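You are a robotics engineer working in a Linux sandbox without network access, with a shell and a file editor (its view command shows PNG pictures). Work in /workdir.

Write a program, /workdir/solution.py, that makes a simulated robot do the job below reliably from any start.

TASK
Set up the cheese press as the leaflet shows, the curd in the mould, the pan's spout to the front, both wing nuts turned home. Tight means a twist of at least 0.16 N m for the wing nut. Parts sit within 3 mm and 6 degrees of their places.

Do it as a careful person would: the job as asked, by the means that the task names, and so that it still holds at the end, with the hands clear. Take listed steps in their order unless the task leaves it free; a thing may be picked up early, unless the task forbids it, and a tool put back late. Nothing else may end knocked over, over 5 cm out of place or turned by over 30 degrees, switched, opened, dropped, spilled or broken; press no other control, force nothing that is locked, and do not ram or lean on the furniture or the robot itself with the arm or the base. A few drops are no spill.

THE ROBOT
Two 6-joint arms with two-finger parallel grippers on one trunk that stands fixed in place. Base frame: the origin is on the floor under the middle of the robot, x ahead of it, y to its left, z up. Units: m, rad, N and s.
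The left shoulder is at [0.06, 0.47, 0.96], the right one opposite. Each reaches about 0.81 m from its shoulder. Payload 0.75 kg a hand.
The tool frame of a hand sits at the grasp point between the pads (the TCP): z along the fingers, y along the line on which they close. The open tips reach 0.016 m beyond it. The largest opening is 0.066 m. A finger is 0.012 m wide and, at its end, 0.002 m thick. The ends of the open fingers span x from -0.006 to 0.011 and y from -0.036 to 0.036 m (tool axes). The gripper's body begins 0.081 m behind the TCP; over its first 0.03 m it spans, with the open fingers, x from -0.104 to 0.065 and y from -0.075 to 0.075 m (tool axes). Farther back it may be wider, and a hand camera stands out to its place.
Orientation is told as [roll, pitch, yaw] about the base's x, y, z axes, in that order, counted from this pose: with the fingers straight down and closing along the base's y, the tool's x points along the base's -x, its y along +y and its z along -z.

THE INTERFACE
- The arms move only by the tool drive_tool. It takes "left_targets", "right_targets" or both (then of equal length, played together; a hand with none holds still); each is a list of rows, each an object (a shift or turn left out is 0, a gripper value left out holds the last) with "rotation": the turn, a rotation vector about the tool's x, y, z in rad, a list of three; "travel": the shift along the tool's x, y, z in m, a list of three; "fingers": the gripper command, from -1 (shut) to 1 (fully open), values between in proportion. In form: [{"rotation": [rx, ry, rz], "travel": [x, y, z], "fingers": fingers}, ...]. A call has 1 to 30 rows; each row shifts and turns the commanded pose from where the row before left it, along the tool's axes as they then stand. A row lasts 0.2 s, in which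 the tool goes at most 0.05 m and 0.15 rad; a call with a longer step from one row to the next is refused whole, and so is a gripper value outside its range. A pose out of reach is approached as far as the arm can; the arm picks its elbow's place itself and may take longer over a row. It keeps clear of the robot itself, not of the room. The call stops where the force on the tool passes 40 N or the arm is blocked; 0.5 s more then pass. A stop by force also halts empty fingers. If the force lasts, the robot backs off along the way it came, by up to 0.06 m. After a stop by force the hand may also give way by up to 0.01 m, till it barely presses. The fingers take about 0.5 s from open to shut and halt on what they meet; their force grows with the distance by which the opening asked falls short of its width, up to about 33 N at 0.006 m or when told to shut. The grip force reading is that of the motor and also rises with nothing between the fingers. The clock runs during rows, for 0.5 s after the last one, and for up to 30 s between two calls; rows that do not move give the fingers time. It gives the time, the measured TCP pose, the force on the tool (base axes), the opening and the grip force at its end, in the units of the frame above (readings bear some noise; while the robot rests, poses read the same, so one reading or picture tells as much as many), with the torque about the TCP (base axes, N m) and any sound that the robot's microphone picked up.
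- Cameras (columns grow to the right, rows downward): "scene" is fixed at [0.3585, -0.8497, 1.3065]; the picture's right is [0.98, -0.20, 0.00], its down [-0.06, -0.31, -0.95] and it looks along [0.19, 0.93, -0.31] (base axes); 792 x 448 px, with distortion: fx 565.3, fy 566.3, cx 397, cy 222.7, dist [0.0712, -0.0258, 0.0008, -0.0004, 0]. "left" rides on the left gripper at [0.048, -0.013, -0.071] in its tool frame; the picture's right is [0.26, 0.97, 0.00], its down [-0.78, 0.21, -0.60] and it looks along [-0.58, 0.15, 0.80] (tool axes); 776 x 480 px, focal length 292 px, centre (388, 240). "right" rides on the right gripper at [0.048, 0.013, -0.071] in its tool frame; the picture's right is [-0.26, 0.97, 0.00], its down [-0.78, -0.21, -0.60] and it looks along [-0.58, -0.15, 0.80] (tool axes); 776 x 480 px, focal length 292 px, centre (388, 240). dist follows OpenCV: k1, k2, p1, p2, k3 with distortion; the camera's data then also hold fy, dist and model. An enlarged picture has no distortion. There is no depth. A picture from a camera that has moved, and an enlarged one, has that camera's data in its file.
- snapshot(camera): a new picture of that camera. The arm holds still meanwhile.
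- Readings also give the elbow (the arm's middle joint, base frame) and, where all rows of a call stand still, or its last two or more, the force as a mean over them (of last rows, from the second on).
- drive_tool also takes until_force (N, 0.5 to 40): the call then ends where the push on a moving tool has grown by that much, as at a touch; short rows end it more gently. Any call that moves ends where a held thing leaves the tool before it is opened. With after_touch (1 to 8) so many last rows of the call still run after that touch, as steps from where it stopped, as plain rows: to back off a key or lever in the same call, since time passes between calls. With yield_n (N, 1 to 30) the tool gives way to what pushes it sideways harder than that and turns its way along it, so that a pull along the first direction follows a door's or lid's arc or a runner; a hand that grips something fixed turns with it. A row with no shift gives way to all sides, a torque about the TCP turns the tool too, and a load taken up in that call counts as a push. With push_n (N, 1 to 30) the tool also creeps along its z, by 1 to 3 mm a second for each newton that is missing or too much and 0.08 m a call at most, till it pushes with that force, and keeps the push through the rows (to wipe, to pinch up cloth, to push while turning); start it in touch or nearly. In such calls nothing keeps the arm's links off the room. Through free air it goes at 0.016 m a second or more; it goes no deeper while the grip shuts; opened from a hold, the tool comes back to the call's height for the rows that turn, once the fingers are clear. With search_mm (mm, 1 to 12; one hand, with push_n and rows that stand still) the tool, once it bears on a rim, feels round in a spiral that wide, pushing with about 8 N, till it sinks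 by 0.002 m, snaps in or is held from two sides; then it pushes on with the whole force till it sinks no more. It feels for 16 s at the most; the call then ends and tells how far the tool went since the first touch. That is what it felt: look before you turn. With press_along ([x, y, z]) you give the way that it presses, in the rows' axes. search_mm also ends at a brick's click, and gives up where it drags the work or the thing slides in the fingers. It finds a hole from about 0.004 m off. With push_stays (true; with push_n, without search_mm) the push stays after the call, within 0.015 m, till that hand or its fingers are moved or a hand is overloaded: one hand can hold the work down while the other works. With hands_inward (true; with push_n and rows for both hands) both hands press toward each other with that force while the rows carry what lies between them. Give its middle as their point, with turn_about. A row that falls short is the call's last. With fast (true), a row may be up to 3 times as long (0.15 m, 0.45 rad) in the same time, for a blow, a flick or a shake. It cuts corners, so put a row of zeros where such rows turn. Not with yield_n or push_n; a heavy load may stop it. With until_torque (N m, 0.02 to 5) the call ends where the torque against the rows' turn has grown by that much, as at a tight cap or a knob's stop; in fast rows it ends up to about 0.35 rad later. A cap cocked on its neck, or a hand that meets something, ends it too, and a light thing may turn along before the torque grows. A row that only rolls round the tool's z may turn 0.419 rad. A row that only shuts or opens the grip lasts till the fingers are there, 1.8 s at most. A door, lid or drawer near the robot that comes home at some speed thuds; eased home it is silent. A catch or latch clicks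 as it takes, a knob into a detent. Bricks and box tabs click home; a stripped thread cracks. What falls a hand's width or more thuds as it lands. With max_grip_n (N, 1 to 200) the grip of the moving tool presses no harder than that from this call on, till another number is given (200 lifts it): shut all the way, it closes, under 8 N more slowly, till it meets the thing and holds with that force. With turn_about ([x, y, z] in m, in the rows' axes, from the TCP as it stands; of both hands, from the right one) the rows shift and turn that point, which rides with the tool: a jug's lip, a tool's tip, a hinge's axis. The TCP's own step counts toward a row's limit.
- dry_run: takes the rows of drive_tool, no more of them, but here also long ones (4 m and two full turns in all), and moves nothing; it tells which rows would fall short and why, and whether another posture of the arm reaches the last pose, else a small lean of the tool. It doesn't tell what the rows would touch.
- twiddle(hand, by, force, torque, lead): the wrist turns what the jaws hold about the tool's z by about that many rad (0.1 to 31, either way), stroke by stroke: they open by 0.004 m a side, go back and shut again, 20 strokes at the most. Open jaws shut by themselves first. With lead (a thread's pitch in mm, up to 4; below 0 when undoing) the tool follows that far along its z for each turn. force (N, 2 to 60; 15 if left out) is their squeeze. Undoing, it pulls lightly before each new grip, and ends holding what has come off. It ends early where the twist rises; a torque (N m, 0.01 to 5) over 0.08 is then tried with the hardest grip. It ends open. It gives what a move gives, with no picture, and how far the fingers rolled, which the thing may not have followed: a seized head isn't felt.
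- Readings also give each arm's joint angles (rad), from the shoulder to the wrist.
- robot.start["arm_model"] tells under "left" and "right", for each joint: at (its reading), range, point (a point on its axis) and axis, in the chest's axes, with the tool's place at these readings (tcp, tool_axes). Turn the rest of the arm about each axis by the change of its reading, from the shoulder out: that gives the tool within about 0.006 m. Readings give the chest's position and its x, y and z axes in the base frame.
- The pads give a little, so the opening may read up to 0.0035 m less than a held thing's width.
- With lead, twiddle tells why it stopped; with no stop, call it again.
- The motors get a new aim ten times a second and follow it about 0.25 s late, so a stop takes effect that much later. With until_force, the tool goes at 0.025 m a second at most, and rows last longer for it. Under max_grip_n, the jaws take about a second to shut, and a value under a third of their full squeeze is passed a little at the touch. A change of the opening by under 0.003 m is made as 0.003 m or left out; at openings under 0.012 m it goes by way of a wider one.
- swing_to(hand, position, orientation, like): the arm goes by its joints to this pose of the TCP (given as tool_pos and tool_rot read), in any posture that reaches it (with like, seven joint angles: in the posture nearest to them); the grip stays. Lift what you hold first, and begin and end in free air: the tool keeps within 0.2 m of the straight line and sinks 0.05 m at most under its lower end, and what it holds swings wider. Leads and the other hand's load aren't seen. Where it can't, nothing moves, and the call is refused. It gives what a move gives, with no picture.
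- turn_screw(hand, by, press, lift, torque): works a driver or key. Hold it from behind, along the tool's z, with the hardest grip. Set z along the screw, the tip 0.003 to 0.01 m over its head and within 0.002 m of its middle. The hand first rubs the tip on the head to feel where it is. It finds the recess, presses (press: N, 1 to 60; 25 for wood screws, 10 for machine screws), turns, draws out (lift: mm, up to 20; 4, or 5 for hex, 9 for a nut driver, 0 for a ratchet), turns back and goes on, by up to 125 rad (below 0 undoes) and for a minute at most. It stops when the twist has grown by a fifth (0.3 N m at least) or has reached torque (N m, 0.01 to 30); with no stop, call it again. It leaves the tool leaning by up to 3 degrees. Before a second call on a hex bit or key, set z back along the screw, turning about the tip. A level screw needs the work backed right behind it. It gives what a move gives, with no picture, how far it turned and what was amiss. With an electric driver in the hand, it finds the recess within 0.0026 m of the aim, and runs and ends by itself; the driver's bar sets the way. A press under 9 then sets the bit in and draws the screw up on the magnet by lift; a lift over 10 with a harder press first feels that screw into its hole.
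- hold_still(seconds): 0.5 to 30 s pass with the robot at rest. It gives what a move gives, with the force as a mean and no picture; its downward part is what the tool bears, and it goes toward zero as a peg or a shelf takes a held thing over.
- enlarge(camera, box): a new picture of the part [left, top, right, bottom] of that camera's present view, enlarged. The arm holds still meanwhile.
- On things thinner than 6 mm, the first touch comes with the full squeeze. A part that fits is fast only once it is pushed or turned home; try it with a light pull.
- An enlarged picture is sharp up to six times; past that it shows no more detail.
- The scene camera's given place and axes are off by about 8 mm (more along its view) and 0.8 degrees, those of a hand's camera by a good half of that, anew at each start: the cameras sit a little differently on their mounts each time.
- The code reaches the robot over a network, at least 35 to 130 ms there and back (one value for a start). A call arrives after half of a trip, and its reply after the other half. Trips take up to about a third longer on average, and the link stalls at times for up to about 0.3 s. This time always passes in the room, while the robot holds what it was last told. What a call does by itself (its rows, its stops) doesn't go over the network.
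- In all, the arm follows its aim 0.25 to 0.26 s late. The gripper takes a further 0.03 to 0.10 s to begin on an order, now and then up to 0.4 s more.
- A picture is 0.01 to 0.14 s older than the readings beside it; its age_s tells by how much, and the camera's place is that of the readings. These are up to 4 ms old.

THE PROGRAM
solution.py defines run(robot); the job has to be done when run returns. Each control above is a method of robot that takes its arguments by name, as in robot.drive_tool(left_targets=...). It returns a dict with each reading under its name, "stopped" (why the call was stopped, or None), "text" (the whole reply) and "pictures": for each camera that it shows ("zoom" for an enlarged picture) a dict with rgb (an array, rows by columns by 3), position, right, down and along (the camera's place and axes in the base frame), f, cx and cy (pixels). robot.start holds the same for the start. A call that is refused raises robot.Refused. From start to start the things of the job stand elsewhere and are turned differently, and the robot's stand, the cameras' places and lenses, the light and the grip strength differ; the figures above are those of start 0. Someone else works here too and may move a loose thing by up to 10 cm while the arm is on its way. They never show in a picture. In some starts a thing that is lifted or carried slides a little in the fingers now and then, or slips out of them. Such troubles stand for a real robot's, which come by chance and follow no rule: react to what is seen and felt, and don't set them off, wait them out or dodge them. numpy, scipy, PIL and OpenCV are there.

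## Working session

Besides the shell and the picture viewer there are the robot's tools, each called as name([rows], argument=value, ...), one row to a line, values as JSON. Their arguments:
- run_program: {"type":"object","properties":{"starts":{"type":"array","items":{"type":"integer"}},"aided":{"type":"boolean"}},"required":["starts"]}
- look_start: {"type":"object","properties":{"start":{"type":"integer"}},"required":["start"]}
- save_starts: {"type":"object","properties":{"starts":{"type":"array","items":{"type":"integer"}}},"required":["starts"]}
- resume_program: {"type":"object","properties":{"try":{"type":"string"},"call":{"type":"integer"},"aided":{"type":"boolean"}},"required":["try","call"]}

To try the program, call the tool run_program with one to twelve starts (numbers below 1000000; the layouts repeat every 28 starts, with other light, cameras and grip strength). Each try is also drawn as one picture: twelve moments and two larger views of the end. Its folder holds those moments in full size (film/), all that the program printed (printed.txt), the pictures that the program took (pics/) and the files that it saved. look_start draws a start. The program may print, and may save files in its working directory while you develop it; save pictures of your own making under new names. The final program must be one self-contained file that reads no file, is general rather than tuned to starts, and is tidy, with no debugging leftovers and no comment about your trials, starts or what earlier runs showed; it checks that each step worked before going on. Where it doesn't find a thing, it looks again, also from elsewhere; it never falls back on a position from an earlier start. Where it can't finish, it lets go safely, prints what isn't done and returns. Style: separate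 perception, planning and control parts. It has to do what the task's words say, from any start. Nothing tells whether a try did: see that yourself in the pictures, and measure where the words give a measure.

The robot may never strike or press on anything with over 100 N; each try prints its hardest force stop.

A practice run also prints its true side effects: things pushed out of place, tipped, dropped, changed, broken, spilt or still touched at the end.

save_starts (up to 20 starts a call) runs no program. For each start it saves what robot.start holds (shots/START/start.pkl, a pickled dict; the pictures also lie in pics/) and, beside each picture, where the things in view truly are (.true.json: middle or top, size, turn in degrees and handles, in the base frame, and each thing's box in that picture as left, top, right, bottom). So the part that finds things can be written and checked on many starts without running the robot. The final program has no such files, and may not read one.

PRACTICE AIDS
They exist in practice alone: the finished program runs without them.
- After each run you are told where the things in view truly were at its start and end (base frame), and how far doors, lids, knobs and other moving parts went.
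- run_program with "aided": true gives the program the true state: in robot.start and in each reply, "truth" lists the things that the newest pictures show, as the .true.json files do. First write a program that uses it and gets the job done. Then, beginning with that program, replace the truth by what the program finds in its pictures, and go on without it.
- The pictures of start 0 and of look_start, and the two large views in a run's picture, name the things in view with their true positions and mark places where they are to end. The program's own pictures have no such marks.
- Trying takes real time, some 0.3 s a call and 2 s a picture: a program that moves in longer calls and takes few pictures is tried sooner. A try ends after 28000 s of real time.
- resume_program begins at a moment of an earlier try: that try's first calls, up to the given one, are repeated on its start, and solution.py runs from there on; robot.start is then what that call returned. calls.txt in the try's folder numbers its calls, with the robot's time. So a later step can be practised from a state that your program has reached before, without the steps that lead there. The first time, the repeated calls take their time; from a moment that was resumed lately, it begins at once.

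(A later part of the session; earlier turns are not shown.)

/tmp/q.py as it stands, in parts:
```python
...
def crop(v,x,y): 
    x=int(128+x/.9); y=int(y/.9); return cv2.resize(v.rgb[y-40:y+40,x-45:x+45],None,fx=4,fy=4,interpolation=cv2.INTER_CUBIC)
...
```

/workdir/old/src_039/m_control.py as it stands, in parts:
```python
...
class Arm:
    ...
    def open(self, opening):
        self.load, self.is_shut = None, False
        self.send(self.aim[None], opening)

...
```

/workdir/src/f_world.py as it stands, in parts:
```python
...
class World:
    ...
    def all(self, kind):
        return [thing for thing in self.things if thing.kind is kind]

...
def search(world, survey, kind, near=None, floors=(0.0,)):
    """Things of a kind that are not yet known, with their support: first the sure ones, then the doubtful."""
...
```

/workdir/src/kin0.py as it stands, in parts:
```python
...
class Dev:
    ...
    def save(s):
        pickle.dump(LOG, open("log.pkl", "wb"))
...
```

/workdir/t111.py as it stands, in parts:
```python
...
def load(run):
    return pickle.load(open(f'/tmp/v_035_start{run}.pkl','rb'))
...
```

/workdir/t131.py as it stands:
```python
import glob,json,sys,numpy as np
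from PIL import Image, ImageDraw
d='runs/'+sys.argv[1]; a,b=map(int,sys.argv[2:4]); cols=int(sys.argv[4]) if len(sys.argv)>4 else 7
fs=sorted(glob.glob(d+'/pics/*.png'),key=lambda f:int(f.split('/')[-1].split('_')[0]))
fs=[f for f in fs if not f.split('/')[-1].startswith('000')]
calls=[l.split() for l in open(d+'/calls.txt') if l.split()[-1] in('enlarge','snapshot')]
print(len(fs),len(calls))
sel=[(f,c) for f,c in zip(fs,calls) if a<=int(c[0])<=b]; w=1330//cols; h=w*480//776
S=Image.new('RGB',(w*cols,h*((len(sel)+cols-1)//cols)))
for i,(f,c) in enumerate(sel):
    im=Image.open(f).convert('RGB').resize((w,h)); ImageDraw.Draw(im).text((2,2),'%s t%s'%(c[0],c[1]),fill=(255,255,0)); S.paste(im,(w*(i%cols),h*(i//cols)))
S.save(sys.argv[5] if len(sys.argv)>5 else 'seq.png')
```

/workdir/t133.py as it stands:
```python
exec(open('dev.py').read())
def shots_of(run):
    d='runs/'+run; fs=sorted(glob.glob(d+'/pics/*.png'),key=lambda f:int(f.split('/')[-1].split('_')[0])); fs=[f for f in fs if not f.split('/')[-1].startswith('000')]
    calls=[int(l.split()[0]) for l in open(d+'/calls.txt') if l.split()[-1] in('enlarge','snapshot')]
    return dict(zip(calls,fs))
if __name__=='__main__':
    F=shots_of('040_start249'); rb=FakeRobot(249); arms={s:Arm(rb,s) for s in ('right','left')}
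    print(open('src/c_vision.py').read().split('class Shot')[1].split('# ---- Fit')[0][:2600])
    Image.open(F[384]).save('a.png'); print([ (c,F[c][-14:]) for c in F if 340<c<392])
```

View /workdir/a.png

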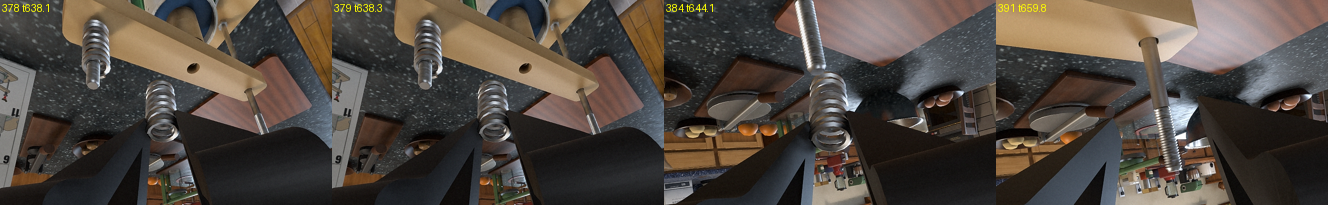

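```bash
cd /workdir && sed -i '/c_vision/d' t133.py && python3 t133.py && python3 t131.py 040_start249 360 391 3 seq.png; sed -n '/^class Shot/,/^def /p' src/d_calibration.py; sed -n '/^def measure_press/,/^def /p' src/f_world.py; sed -n '/^def coil_outline/,/^# ----/p' src/c_vision.py | head -60
```

```text
[(341, 's/381_zoom.png'), (343, 's/383_zoom.png'), (347, 's/387_zoom.png'), (349, 's/389_zoom.png'), (354, 's/395_zoom.png'), (357, 's/398_zoom.png'), (359, 's/400_zoom.png'), (361, 's/402_zoom.png'), (366, 's/407_zoom.png'), (367, 's/408_zoom.png'), (373, 's/415_zoom.png'), (378, 's/420_zoom.png'), (379, 's/421_zoom.png'), (384, 's/426_zoom.png'), (391, 's/433_zoom.png')]
241 241
class Shot(View):
    """A picture of a hand camera, with the joint readings at which it was taken."""

    def __init__(self, picture, arm):
        super().__init__(picture, None)
        self.told = shift(picture["position"])
        axes = np.stack([picture["right"], picture["down"], picture["along"]], 1)
        self.told[:3, :3] = Rotation.from_matrix(axes).as_matrix()
        self.arm, self.opening, self.last_reading = arm, arm.opening, arm.reading
        self.calibrate()

    def calibrate(self):
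        arm = self.arm
        self.reading = joint_angles(arm.shoulder, self.told @ invert(arm.told_mount))
        self.tool = flawed_tool_pose(arm.shoulder, self.reading, arm.flaws)
        self.pose = self.tool @ arm.mount
        self.blockers = [(fingers_shape(self.opening), self.tool)]

    def free_of_fingers(self):
        mask = np.full(self.rgb.shape[:2], 255, np.uint8)
        for solid in fingers_shape(self.opening).solids:
            outline = self.project(carry(self.tool, solid.corners))[0].clip(-9000, 9000)
            cv2.fillConvexPoly(mask, cv2.convexHull(outline.astype(np.int32)), 0)
        return cv2.erode(mask, np.ones((7, 7), np.uint8))


def calibrate_camera(arm, shots):
def measure_press(world, shots, spread, reach):
    """Corrects the pose of the press, then that of the base under its loose stack; false if it is not seen there."""
    base = world.base
    pose, support = fit_press(world, shots, base.pose, spread, reach)
    if support <= SEEN:
        return False
    world.move_press(pose)
    pose, support = fit_pose(shots, *base.body, doubt(1.5, 0.3, 0, 1), narrowing(6), others=world.hiding(shots, [base]))
    if support > FAINT:
        world.move_press(pose, world.stack)
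    return True


def search_press(world, survey):
def coil_outline(view, pose):
    """A copy of a view in which the stripes of a spring's coils make up a solid cylinder."""
    pitch, scale = coil_pitch(view, pose)
    blur = max(0.7, 0.15 * scale)
    grey = np.log(cv2.GaussianBlur(np.float32(view.rgb).mean(2), (0, 0), blur) + 20)
    stripes = np.float32(abs(np.dstack(np.gradient(grey)[::-1]) @ unit(pitch)) * blur)
    for operation, length in ((cv2.MORPH_CLOSE, 0.6), (cv2.MORPH_OPEN, 1.25)):
        half = np.int32(np.rint(length * pitch))
        line = cv2.line(np.zeros(2 * abs(half[::-1]) + 1, np.uint8), abs(half) - half, abs(half) + half, 1)
        stripes = cv2.morphologyEx(stripes, operation, line)
    return view.repainted(np.dstack([255 * stripes ** 2 / (stripes ** 2 + 0.01)] * 3))


def coil_rhythm(view, pose):
    """The share of the shading along a spring's near side that repeats from coil to coil."""
    eye = carry(invert(pose), view.eye)
    z, bearing = np.meshgrid(np.arange(6, 33, 0.25) * MM, np.arange(-50, 51, 10) * DEG + math.atan2(eye[1], eye[0]))
    radius = SPRING.shape.high[0]
    points = carry(pose, np.stack([radius * np.cos(bearing), radius * np.sin(bearing), z], -1))
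    shown = view.shows(points.reshape(-1, 3)).reshape(*z.shape, 1)
    shades = np.log(view.colours(view.project(points)[0]) + 20)
    shades = (shades - shades.mean(1, keepdims=True)) * shown
    waves = np.exp(2j * math.pi * np.outer([1, 2], z[0]) / COIL_PITCH)
    return (2 * abs(waves @ shades) ** 2 / shown.sum(1, keepdims=True).clip(30)).sum() / (shades ** 2 + 0.05 ** 2).sum()


# ---- Fitting a shape's edges to pictures ----------------------------------------------
```

View /workdir/seq.png

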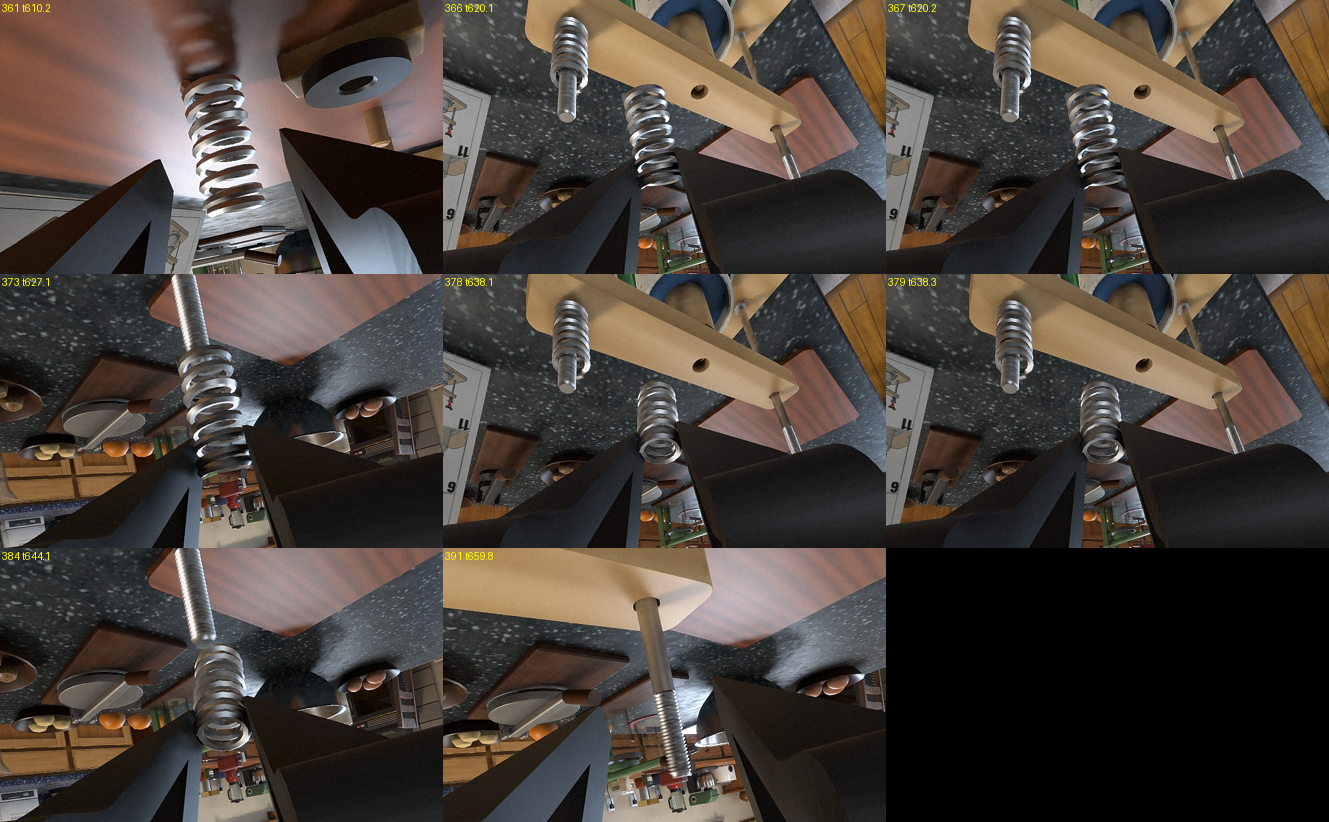

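```bash
cd /workdir && cat > t134.py <<'E'
import pickle,glob,re,numpy as np
for f in sorted(glob.glob('runs/03[78]_start*/log.pkl')):
    lg=pickle.load(open(f,'rb')); last=None
    for e in lg:
        T={t['name']:t for t in e.get('truth') or []}
        if 'press base' in T and 'wrapped curd' in T: last=(e['n'],np.subtract(T['wrapped curd']['centre'],T['press base']['centre'])*1e3,T['wrapped curd'].get('tilt'))
    S=[l for l in open(f[:-3]+'txt') if 'STROKE' in l]; ends=[i for i in range(len(S)) if ' 0.3 ' in S[i] and (i+1==len(S) or ' 0.3 ' not in S[i+1])]
    print(f[5:17],last and (last[0],last[1].round(),last[2]),[[re.search(r'Mz (\S+)',S[j]).group(1)+('s' if 'torque' in S[j] else '') for j in (i-2,i-1,i) if ' 0.3 ' in S[j]] for i in ends])
E
python3 t134.py; cat > t135.py <<'E'
exec(open('t133.py').read().split("if __name__")[0])
from PIL import ImageDraw
B={224:(.489,.153),226:(.374,.132),229:(.416,.145),231:(.397,-.021),233:(.416,.122),238:(.461,-.041),241:(.379,-.032),245:(.428,.14),248:(.385,-.021),249:(.37,-.045)}
ims=[]
for s,b in B.items():
    F=shots_of('040_start%d'%s); cand=[]
    for c,f in F.items():
        if not 150<c<380: continue
        j=json.load(open(f[:-3]+'json')); v=np.r_[b,1.005]-j['position']; d=np.linalg.norm(v)
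        if .17<d<.45 and v[2]/d<-.88:
            A=np.array([j['right'],j['down'],j['along']])@v; u=A[:2]/A[2]*j['f']+[j['cx'],j['cy']]; r=int(j['f']*.065/d)
            if A[2]>0 and (u>0).all() and (u<[776,480]).all():
                im=Image.open(f).convert('RGB').crop((u[0]-r,u[1]-r,u[0]+r,u[1]+r)).resize((220,220)); a=np.array(im,float)[70:150,70:150]
                blue=((a[...,2]>1.4*a[...,0])&(a[...,2]>50)).mean(); cand.append((c,im,blue,a.mean()))
    first_blue=next((c for c,_,bl,_ in cand if bl>.15),999); ok=[x for x in cand if x[0]<first_blue and x[3]>90]
    c,im=ok[-1][:2]; ImageDraw.Draw(im).text((3,3),'%d #%d'%(s,c),fill=(255,255,0)); ims.append(im)
S=Image.new('RGB',(1100,440)); [S.paste(im,(220*(i%5),220*(i//5))) for i,im in enumerate(ims)]; S.save('curds.png')
E
python3 t135.py
```

```text
037_start29/ (604, array([  1.,   1., -53.]), 0) []
037_start31/ (1092, array([ -2.,   0., -53.]), 0) [['0.51', '0.62', '0.60'], ['0.55', '0.44', '0.46']]
037_start32/ (887, array([ -1.,   0., -53.]), 0) [['0.28', '0.33', '0.44'], ['0.51', '-0.08s', '-0.52s']]
037_start34/ (1127, array([  0.,   1., -53.]), 0) [['0.41', '0.37', '0.37'], ['0.33', '-0.26s', '-0.09s']]
037_start36/ (732, array([ -2.,   1., -53.]), 0) []
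037_start38/ (937, array([ -4.,  -3., -53.]), 0) [['0.03s', '0.02s'], ['0.36', '0.42']]
037_start50/ (938, array([  2.,   1., -53.]), 0) [['0.42', '0.04s', '-0.26s'], ['0.55', '0.52', '0.49']]
037_start53/ (310, array([ -6., 429., -80.]), 0) []
037_start54/ (917, array([  1.,   2., -53.]), 0) [['0.40', '-0.36s', '-0.36s'], ['0.33', '-0.33s', '-0.38s']]
037_start55/ (987, array([ -1.,   0., -53.]), 0) [['0.22', '0.42', '-0.27s'], ['-0.09s', '0.41', '0.50']]
038_start100 (929, array([  0.,   0., -53.]), 0) [['0.26', '0.20', '0.30'], ['0.44', '0.45']]
038_start102 (999, array([ -1.,  -1., -53.]), 0) [['0.30', '0.38', '0.40'], ['0.33', '0.47', '-0.13s']]
038_start103 (1025, array([  1.,  -2., -53.]), 0) [['0.58', '0.54', '0.50'], ['0.47', '-0.38s']]
038_start104 (1024, array([  0.,   1., -53.]), 0) [['0.34', '0.48', '-0.28s'], ['-0.07s', '-0.10s', '-0.03s']]
038_start107 (304, array([  0.,   1., -53.]), 0) []
038_start85/ (1078, array([ -2.,  -3., -53.]), 0) [['0.59', '0.56', '0.56'], ['-0.25s', '0.30', '-0.37s']]
038_start95/ (1085, array([  0.,   1., -53.]), 0) [['0.22', '0.37'], ['-0.35s', '-0.38s']]
038_start96/ (1015, array([  1.,   1., -53.]), 0) [['0.14s', '0.32', '-0.21s'], ['0.26', '0.19']]
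038_start97/ (933, array([ -1.,   1., -53.]), 0) [['0.42', '-0.05s', '-0.40s'], ['-0.04s', '0.17s', '-0.07s']]
038_start99/ (1063, array([  3.,   0., -53.]), 0) [['-0.39s', '0.38'], ['-0.29s', '-0.28s', '-0.27s']]Traceback (most recent call last):
  File "/workdir/t135.py", line 16, in <module>
    c,im=ok[-1][:2]; ImageDraw.Draw(im).text((3,3),'%d #%d'%(s,c),fill=(255,255,0)); ims.append(im)
         ~~^^^^
IndexError: list index out of range
```

View /workdir/curds.png

```text
The path /workdir/curds.png does not exist. Please provide a valid path.
```

```bash
cd /workdir && cat > t136.py <<'E'
import pickle,glob,re,sys,numpy as np
for f in sorted(glob.glob('runs/03[4578]_start*/log.pkl')):
    lg=pickle.load(open(f,'rb')); last=None; out=[]
    marks=re.findall(r'#(\d+) t\d+ r\d+ +(centre_curd|slide  mould|fit  step[4-7])',open(f[:-3]+'txt').read())
    ev=[(int(n)+.5,m.replace('fit  step','S').replace('centre_curd','CC').replace('slide  mould','SLIDE')) for n,m in marks]
    for e in lg:
        T={t['name']:t for t in e.get('truth') or []}
        if all(k in T for k in ('press base','wrapped curd','cheese mould')):
            d=np.subtract(T['wrapped curd']['centre'],T['press base']['centre'])*1e3; m=np.subtract(T['cheese mould']['centre'],T['press base']['centre'])*1e3
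            if abs(d[2]+53)<3 and np.hypot(*d[:2])<10:
                v=np.r_[d[:2],m[:2]].round().astype(int); fin=v
                if last is None or abs(v-last).max()>1: ev.append((e['n'],'%d:c(%d %d)m(%d %d)'%(e['n'],*v))); last=v
    if last is not None: print(f[5:17],' '.join(x for _,x in sorted(ev))[:250],'END',fin)
E
python3 t136.py; cat src/tap.txt | cut -c1-200 | head -40
```

```text
034_start12/ 328:c(0 0)m(1 -1) CC S4 S5 S6 S7 END [ 1  0  2 -1]
034_start13/ 179:c(-3 3)m(-1 1) CC SLIDE 193:c(0 1)m(3 -3) 194:c(-1 1)m(1 0) SLIDE 208:c(0 1)m(3 -2) 209:c(-1 2)m(0 1) SLIDE 224:c(0 1)m(3 -2) 225:c(-1 1)m(1 0) S4 S5 S6 S6 354:c(4 -4)m(4 -1) 362:c(6 -5)m(5 -1) S6 S6 S6 END [ 5 -5  5 -1]
034_start14/ 302:c(-2 1)m(0 1) CC S4 S5 S6 S6 S6 S6 END [-2  1 -1  2]
034_start16/ 246:c(-4 3)m(-1 1) CC SLIDE 258:c(0 1)m(4 -2) 259:c(0 1)m(2 -1) SLIDE 274:c(0 0)m(4 -2) 275:c(0 0)m(2 0) S4 S5 S6 S7 END [0 1 1 0]
034_start17/ 251:c(3 4)m(1 0) CC SLIDE 265:c(0 1)m(-2 -2) 266:c(1 2)m(-1 1) S4 S5 S6 S7 591:c(0 1)m(0 -1) END [ 0  1 -1 -2]
034_start18/ 212:c(-3 1)m(-1 -1) CC SLIDE 226:c(-1 0)m(3 -3) 227:c(-1 0)m(1 -1) SLIDE 240:c(-1 0)m(1 -3) SLIDE 258:c(0 -1)m(3 -3) 259:c(0 -1)m(1 -2) S4 S5 S6 S7 546:c(-2 -1)m(-1 -1) 878:c(-1 -1)m(0 -3) END [-1 -1  0 -3]
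034_start19/ 286:c(0 1)m(0 0) CC S4 S5 S6 S7 END [0 1 1 0]
034_start20/ 206:c(-3 2)m(-1 1) CC SLIDE 219:c(0 0)m(3 -2) 220:c(0 0)m(1 0) S4 S5 S6 S7 S7 698:c(0 0)m(1 -2) END [ 0  0  1 -2]
034_start21/ 191:c(1 0)m(0 0) CC S4 S5 S6 S7 676:c(0 -1)m(0 -2) END [ 0 -1  0 -2]
035_start28/ 172:c(-3 1)m(-1 0) CC SLIDE 188:c(-1 -1)m(2 -3) 189:c(-1 0)m(0 -1) S4 S5 S6 S7 786:c(-2 1)m(1 1) END [-2  1  1  0]
035_start30/ 227:c(-1 0)m(0 0) CC S4 S5 S6 S7 861:c(-1 -1)m(0 -2) END [-1  0  0 -1]
035_start33/ 208:c(-2 1)m(-1 1) CC S4 S5 S6 S7 END [-1  1 -1  2]
035_start35/ 236:c(1 1)m(-1 0) CC S4 S5 S6 S7 END [ 1  2 -1  1]
035_start37/ 197:c(-3 3)m(-1 3) CC SLIDE 210:c(0 0)m(3 -1) 211:c(-1 1)m(1 0) SLIDE 227:c(0 0)m(4 0) 228:c(0 0)m(2 1) S4 S5 S6 S7 END [0 0 2 0]
035_start41/ 182:c(-5 2)m(-2 0) CC SLIDE 194:c(0 0)m(3 -2) 195:c(-1 1)m(0 0) SLIDE 209:c(0 0)m(3 -2) 210:c(-1 1)m(0 0) SLIDE 225:c(0 0)m(3 -3) 226:c(-1 0)m(1 -1) S4 S5 S6 S7 789:c(-1 1)m(0 1) 972:c(0 1)m(2 1) END [-1  1  1  0]
035_start52/ 198:c(-7 1)m(-3 2) CC SLIDE 212:c(-2 1)m(1 2) 213:c(-3 1)m(-1 -1) 214:c(-3 1)m(1 0) SLIDE 230:c(-2 1)m(2 2) 232:c(-2 1)m(0 1) SLIDE CC SLIDE 286:c(-2 1)m(2 1) SLIDE 302:c(-1 0)m(2 -1) 303:c(-2 1)m(0 1) SLIDE 320:c(-2 1)m(1 3) 322:c(-2 1)m(-1 1) S4 S5 END [-3  1  0  0]
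037_start29/ 227:c(-3 6)m(-2 2) CC SLIDE 243:c(0 1)m(2 -3) 244:c(0 2)m(0 0) SLIDE 258:c(0 1)m(2 -3) 259:c(0 1)m(1 0) S4 S5 S6 S7 END [1 1 2 0]
037_start31/ 399:c(-5 -2)m(-2 0) CC SLIDE 412:c(-3 -1)m(-1 1) 413:c(-2 0)m(1 3) 414:c(-2 0)m(1 1) 416:c(-3 0)m(-1 0) SLIDE 432:c(-2 0)m(1 3) 433:c(-2 0)m(0 1) S4 S5 S6 S7 735:c(-2 0)m(0 3) END [-2  0  0  2]
037_start32/ 236:c(0 0)m(-1 1) CC S4 S5 S6 S7 END [-1  0 -2  1]
037_start34/ 356:c(-1 2)m(-1 1) CC SLIDE 369:c(-1 1)m(0 -2) 371:c(-1 2)m(-1 0) S4 S5 S6 S7 END [0 1 0 0]
037_start36/ 225:c(-5 1)m(-1 2) CC SLIDE 238:c(-1 0)m(2 0) 239:c(-1 0)m(1 2) 240:c(-2 1)m(-1 2) S4 S5 S6 S6 S6 S7 END [-2  1 -1  2]
037_start38/ 181:c(-3 -1)m(1 1) CC SLIDE 193:c(-1 -1)m(2 -1) SLIDE SLIDE 225:c(-1 -2)m(1 -3) 226:c(-1 -2)m(3 -3) 228:c(-1 -2)m(1 -2) 231:c(-3 -3)m(-1 -3) S4 S5 S6 S6 S7 END [-4 -3 -2 -2]
037_start50/ 187:c(4 1)m(0 0) CC SLIDE 200:c(1 1)m(-2 1) 201:c(2 1)m(-1 -1) SLIDE S4 S5 S6 S7 END [2 1 0 0]
037_start54/ 244:c(1 1)m(0 0) CC S4 S5 S6 S7 END [1 2 1 1]
037_start55/ 232:c(-1 0)m(0 0) CC S4 S5 S5 S6 S7 END [-1  0 -1 -1]
038_start100 182:c(-2 1)m(1 0) CC SLIDE 195:c(0 -1)m(4 -1) 196:c(-1 0)m(1 0) SLIDE 212:c(0 0)m(4 -1) 213:c(-1 1)m(0 0) SLIDE 228:c(0 0)m(4 -1) 229:c(0 0)m(1 0) S4 S5 S6 S7 END [0 0 1 0]
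038_start102 211:c(-2 0)m(0 -1) CC SLIDE 224:c(-1 -1)m(3 -3) 225:c(-1 -1)m(1 -1) SLIDE 238:c(-1 -1)m(3 -2) 240:c(-2 0)m(1 0) SLIDE 253:c(-1 -1)m(3 -2) 255:c(-1 0)m(1 0) S4 S4 S5 S6 S7 723:c(-1 -1)m(1 -2) END [-1 -1  1 -2]
038_start103 235:c(0 0)m(0 0) CC S4 S5 S6 S7 638:c(1 -1)m(1 -2) END [ 1 -2  1 -3]
038_start104 238:c(0 2)m(-1 1) CC S4 S5 S6 S7 620:c(0 0)m(-2 0) 740:c(1 1)m(0 1) END [ 0  1 -1  1]
038_start107 193:c(-3 0)m(-2 0) CC SLIDE 208:c(0 2)m(3 2) 209:c(0 1)m(1 1) S4 S5 S6 S6 S6 S6 S6 END [0 1 0 1]
038_start85/ 270:c(-6 -2)m(-2 0) CC SLIDE 284:c(-2 -1)m(1 0) SLIDE SLIDE 317:c(-1 -2)m(3 -1) S4 339:c(-1 -2)m(1 -1) S5 S6 S7 546:c(-2 -4)m(0 -2) END [-2 -3  0 -1]
038_start95/ 330:c(0 1)m(0 0) CC S4 S5 S6 S7 923:c(1 2)m(1 2) END [0 1 0 1]
038_start96/ 267:c(0 3)m(0 0) CC SLIDE 282:c(-1 1)m(-2 -3) 283:c(1 2)m(1 1) SLIDE 302:c(1 2)m(1 -1) 303:c(0 0)m(0 -3) 304:c(0 1)m(0 -1) S4 S5 S6 S7 END [1 1 1 0]
038_start97/ 173:c(-4 2)m(-1 0) CC SLIDE 186:c(-1 0)m(2 -2) 187:c(-1 0)m(0 0) SLIDE 202:c(-1 0)m(2 -3) 203:c(-1 0)m(0 0) S4 S5 S6 S7 END [-1  1  1  0]
038_start99/ 272:c(5 -2)m(1 0) CC SLIDE 294:c(4 -1)m(1 2) 296:c(3 -1)m(0 0) SLIDE SLIDE 323:c(4 0)m(2 2) S4 S5 S6 S7 647:c(3 0)m(0 1) END [3 0 0 1]


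# ---- development only ----
import pickle as _pk, time as _tm, traceback as _tb
class Tap:
    def __init__(s, robot):
        s._r = robot; s.start = robot.start; s.Refused = robot.Refused; s.log = []; s.last = robot.start; s.truth = {}; s._see(robot.start)
    def _see(s, r):
        if r.get("truth"): s.truth_now = r["truth"]
    def __getattr__(s, name):
        f = getattr(s._r, name)
        def g(**kw):
            t = _tm.time(); r = f(**kw); s._see(r)
            e = {k: v for k, v in r.items() if k != "pictures"}
            e["pictures"] = {c: {k: v for k, v in p.items() if k != "rgb"} for c, p in r.get("pictures", {}).items()}
            e.update(n=len(s.log) + 1, name=name, kw=kw, real=_tm.time() - t, wall=t); s.log.append(e)
            if "time_s" in r: s.last = r
            return r
        return g
    def save(s): _pk.dump(s.log, open("log.pkl", "wb"))
np.set_printoptions(precision=2, suppress=True, linewidth=200)
```

```bash
cd /workdir && cmp solution.py old/final_040.py && echo same && grep -n "def centre_curd" -B2 -A90 src/n_skills.py
```

```text
same
369-        raise Trouble(f"the {step.kind.name} does not sit right")
370-
371:    def centre_curd(self):
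372-        """Pushes the curd to the middle with the mould, which has a little play."""
373-        world = self.world
374-        curd, mould = world.part(CURD), world.part(MOULD)
375-        for _ in range(3):
376-            self.look_into_press(mould, curd)
377-            places = np.array([place_of(part.pose) for part in (world.base, mould, curd)]) * [1, 1, 0]
378-            if cdist(places, places).max() < 2.4 * MM:
379-                return
380-            off = places[2] - places[:2]
381-            self.slide(mould, shift(places[0] - places[1]), -6 * MM * unit(off.sum(0)) * (norm(off, axis=1).max() > 1.5 * MM))
382-            curd.pose = shift(-0.6 * off[0]) @ curd.pose
383-
384-    def fit(self, step):
385-        world, seat = self.world, step.place(self.world)
386-        for attempt in itertools.count():
387-            if step in world.seated:
388-                break
389-            if attempt == 4:
390-                raise Trouble(f"the {step.kind.name} keeps sliding in the fingers")
391-            thing = min((thing for thing in world.all(step.kind) if thing not in world.press),
392-                        key=lambda thing: norm(thing.centre - place_of(seat)) - any(
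393-                            arm.load and arm.load.thing is thing for arm in self.arms))
394-            above = place_of(seat)[2] + (step.entry + 16 - step.height) * MM - thing.corners[:, 2].min()
395-            on_guide = norm((thing.centre - carry(seat, step.kind.shape.centre))[:2]) < 0.02
396-            rise = 0.03 if not on_guide else 0 if step.kind is BAR else max(0.03, above)
397-            Insertion(self, step, self.bring(thing, step.goals(seat), rise)).run()
398-        if step.kind in (PAN, GRID, PUSHER):
399-            self.align(step)
400-        elif step.kind is CURD:
401-            self.centre_curd()
402-
403-    def turn_home(self, step):
404-        Turning(self, step).run()
405-
406-    # Mishaps
407-
408-    def recover(self):
409-        """Gets the hands free and finds what was lost."""
410-        for arm in self.arms:
411-            thing = arm.load and arm.load.thing
412-            if thing and not arm.grips(arm.load.width):
413-                self.lost += [thing] * (thing not in self.lost)
414-                thing.pose = arm.tool @ arm.load.pose
415-                arm.open_to(arm.load.width + FINGER_PLAY)
416-            elif arm.is_shut and (not thing or thing in self.world.stack):
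417-                arm.open_to(arm.opening + FINGER_PLAY if thing else FULL_OPENING)
418-            elif thing and self.lost:
419-                self.set_aside(thing)
420-        while self.lost:
421-            self.find_again(self.lost[-1])
422-            self.lost.pop()
423-
424-    def persist(self, task, *arguments):
425-        """Does a task; after a mishap it sorts things out and tries again, as long as there is hope."""
426-        patience = 16
427-        while True:
428-            try:
429-                self.recover()
430-                return task(*arguments)
431-            except Trouble as trouble:
432-                print(f"Mishap: {trouble}.")
433-                if isinstance(trouble, Lost) and trouble.thing not in self.lost:
434-                    self.lost.append(trouble.thing)
435-                patience -= 2 if isinstance(trouble, (Lost, Stopped)) else 4
436-                if patience <= 0:
437-                    raise
438-
439-    def withdraw(self):
440-        """Lays down what is still held and draws both arms back."""
441-        self.lost = []
442-        for arm in self.arms:
443-            with contextlib.suppress(Trouble):
444-                self.recover()
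445-                if arm.load:
446-                    self.persist(self.set_aside, arm.load.thing)
447-        for arm in self.arms:
448-            with contextlib.suppress(Trouble):
449-                if self.world and self.world.backdrop is not None:
450-                    self.park(arm)
```

```bash
cd /workdir && cat t135.py; echo ------; cat t136.py; echo ------; cat t133.py; echo -----; cat src/z_job.py
```

```text
exec(open('t133.py').read().split("if __name__")[0])
from PIL import ImageDraw
B={224:(.489,.153),226:(.374,.132),229:(.416,.145),231:(.397,-.021),233:(.416,.122),238:(.461,-.041),241:(.379,-.032),245:(.428,.14),248:(.385,-.021),249:(.37,-.045)}
ims=[]
for s,b in B.items():
    F=shots_of('040_start%d'%s); cand=[]
    for c,f in F.items():
        if not 150<c<380: continue
        j=json.load(open(f[:-3]+'json')); v=np.r_[b,1.005]-j['position']; d=np.linalg.norm(v)
        if .17<d<.45 and v[2]/d<-.88:
            A=np.array([j['right'],j['down'],j['along']])@v; u=A[:2]/A[2]*j['f']+[j['cx'],j['cy']]; r=int(j['f']*.065/d)
            if A[2]>0 and (u>0).all() and (u<[776,480]).all():
                im=Image.open(f).convert('RGB').crop((u[0]-r,u[1]-r,u[0]+r,u[1]+r)).resize((220,220)); a=np.array(im,float)[70:150,70:150]
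                blue=((a[...,2]>1.4*a[...,0])&(a[...,2]>50)).mean(); cand.append((c,im,blue,a.mean()))
    first_blue=next((c for c,_,bl,_ in cand if bl>.15),999); ok=[x for x in cand if x[0]<first_blue and x[3]>90]
    c,im=ok[-1][:2]; ImageDraw.Draw(im).text((3,3),'%d #%d'%(s,c),fill=(255,255,0)); ims.append(im)
S=Image.new('RGB',(1100,440)); [S.paste(im,(220*(i%5),220*(i//5))) for i,im in enumerate(ims)]; S.save('curds.png')
------
import pickle,glob,re,sys,numpy as np
for f in sorted(glob.glob('runs/03[4578]_start*/log.pkl')):
    lg=pickle.load(open(f,'rb')); last=None; out=[]
    marks=re.findall(r'#(\d+) t\d+ r\d+ +(centre_curd|slide  mould|fit  step[4-7])',open(f[:-3]+'txt').read())
    ev=[(int(n)+.5,m.replace('fit  step','S').replace('centre_curd','CC').replace('slide  mould','SLIDE')) for n,m in marks]
    for e in lg:
        T={t['name']:t for t in e.get('truth') or []}
        if all(k in T for k in ('press base','wrapped curd','cheese mould')):
            d=np.subtract(T['wrapped curd']['centre'],T['press base']['centre'])*1e3; m=np.subtract(T['cheese mould']['centre'],T['press base']['centre'])*1e3
            if abs(d[2]+53)<3 and np.hypot(*d[:2])<10:
                v=np.r_[d[:2],m[:2]].round().astype(int); fin=v
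                if last is None or abs(v-last).max()>1: ev.append((e['n'],'%d:c(%d %d)m(%d %d)'%(e['n'],*v))); last=v
    if last is not None: print(f[5:17],' '.join(x for _,x in sorted(ev))[:250],'END',fin)
------
exec(open('dev.py').read())
def shots_of(run):
    d='runs/'+run; fs=sorted(glob.glob(d+'/pics/*.png'),key=lambda f:int(f.split('/')[-1].split('_')[0])); fs=[f for f in fs if not f.split('/')[-1].startswith('000')]
    calls=[int(l.split()[0]) for l in open(d+'/calls.txt') if l.split()[-1] in('enlarge','snapshot')]
    return dict(zip(calls,fs))
if __name__=='__main__':
    F=shots_of('040_start249'); rb=FakeRobot(249); arms={s:Arm(rb,s) for s in ('right','left')}
    Image.open(F[384]).save('a.png'); print([ (c,F[c][-14:]) for c in F if 340<c<392])
-----


# ======================================================================================
# THE JOB
# ======================================================================================

def run(robot):
    worker = Worker(robot)
    tasks = [("find the parts", worker.get_to_know),
             ("find the front of the base", worker.find_front),
             ("slide the base within reach", worker.place_base),
             *[(f"fit the {step.kind.name}", worker.fit, step) for step in STEPS],
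             *[("turn a wing nut home", worker.turn_home, step) for step in STEPS if step.kind is NUT]]
    try:
        while tasks:
            worker.persist(*tasks[0][1:])
            tasks.pop(0)
    except Exception as reason:
        print(f"Given up, because {reason}. Not done: {', '.join(task[0] for task in tasks)}.")
    else:
        print("The press is set up and both wing nuts are tight.")
    worker.withdraw()
```

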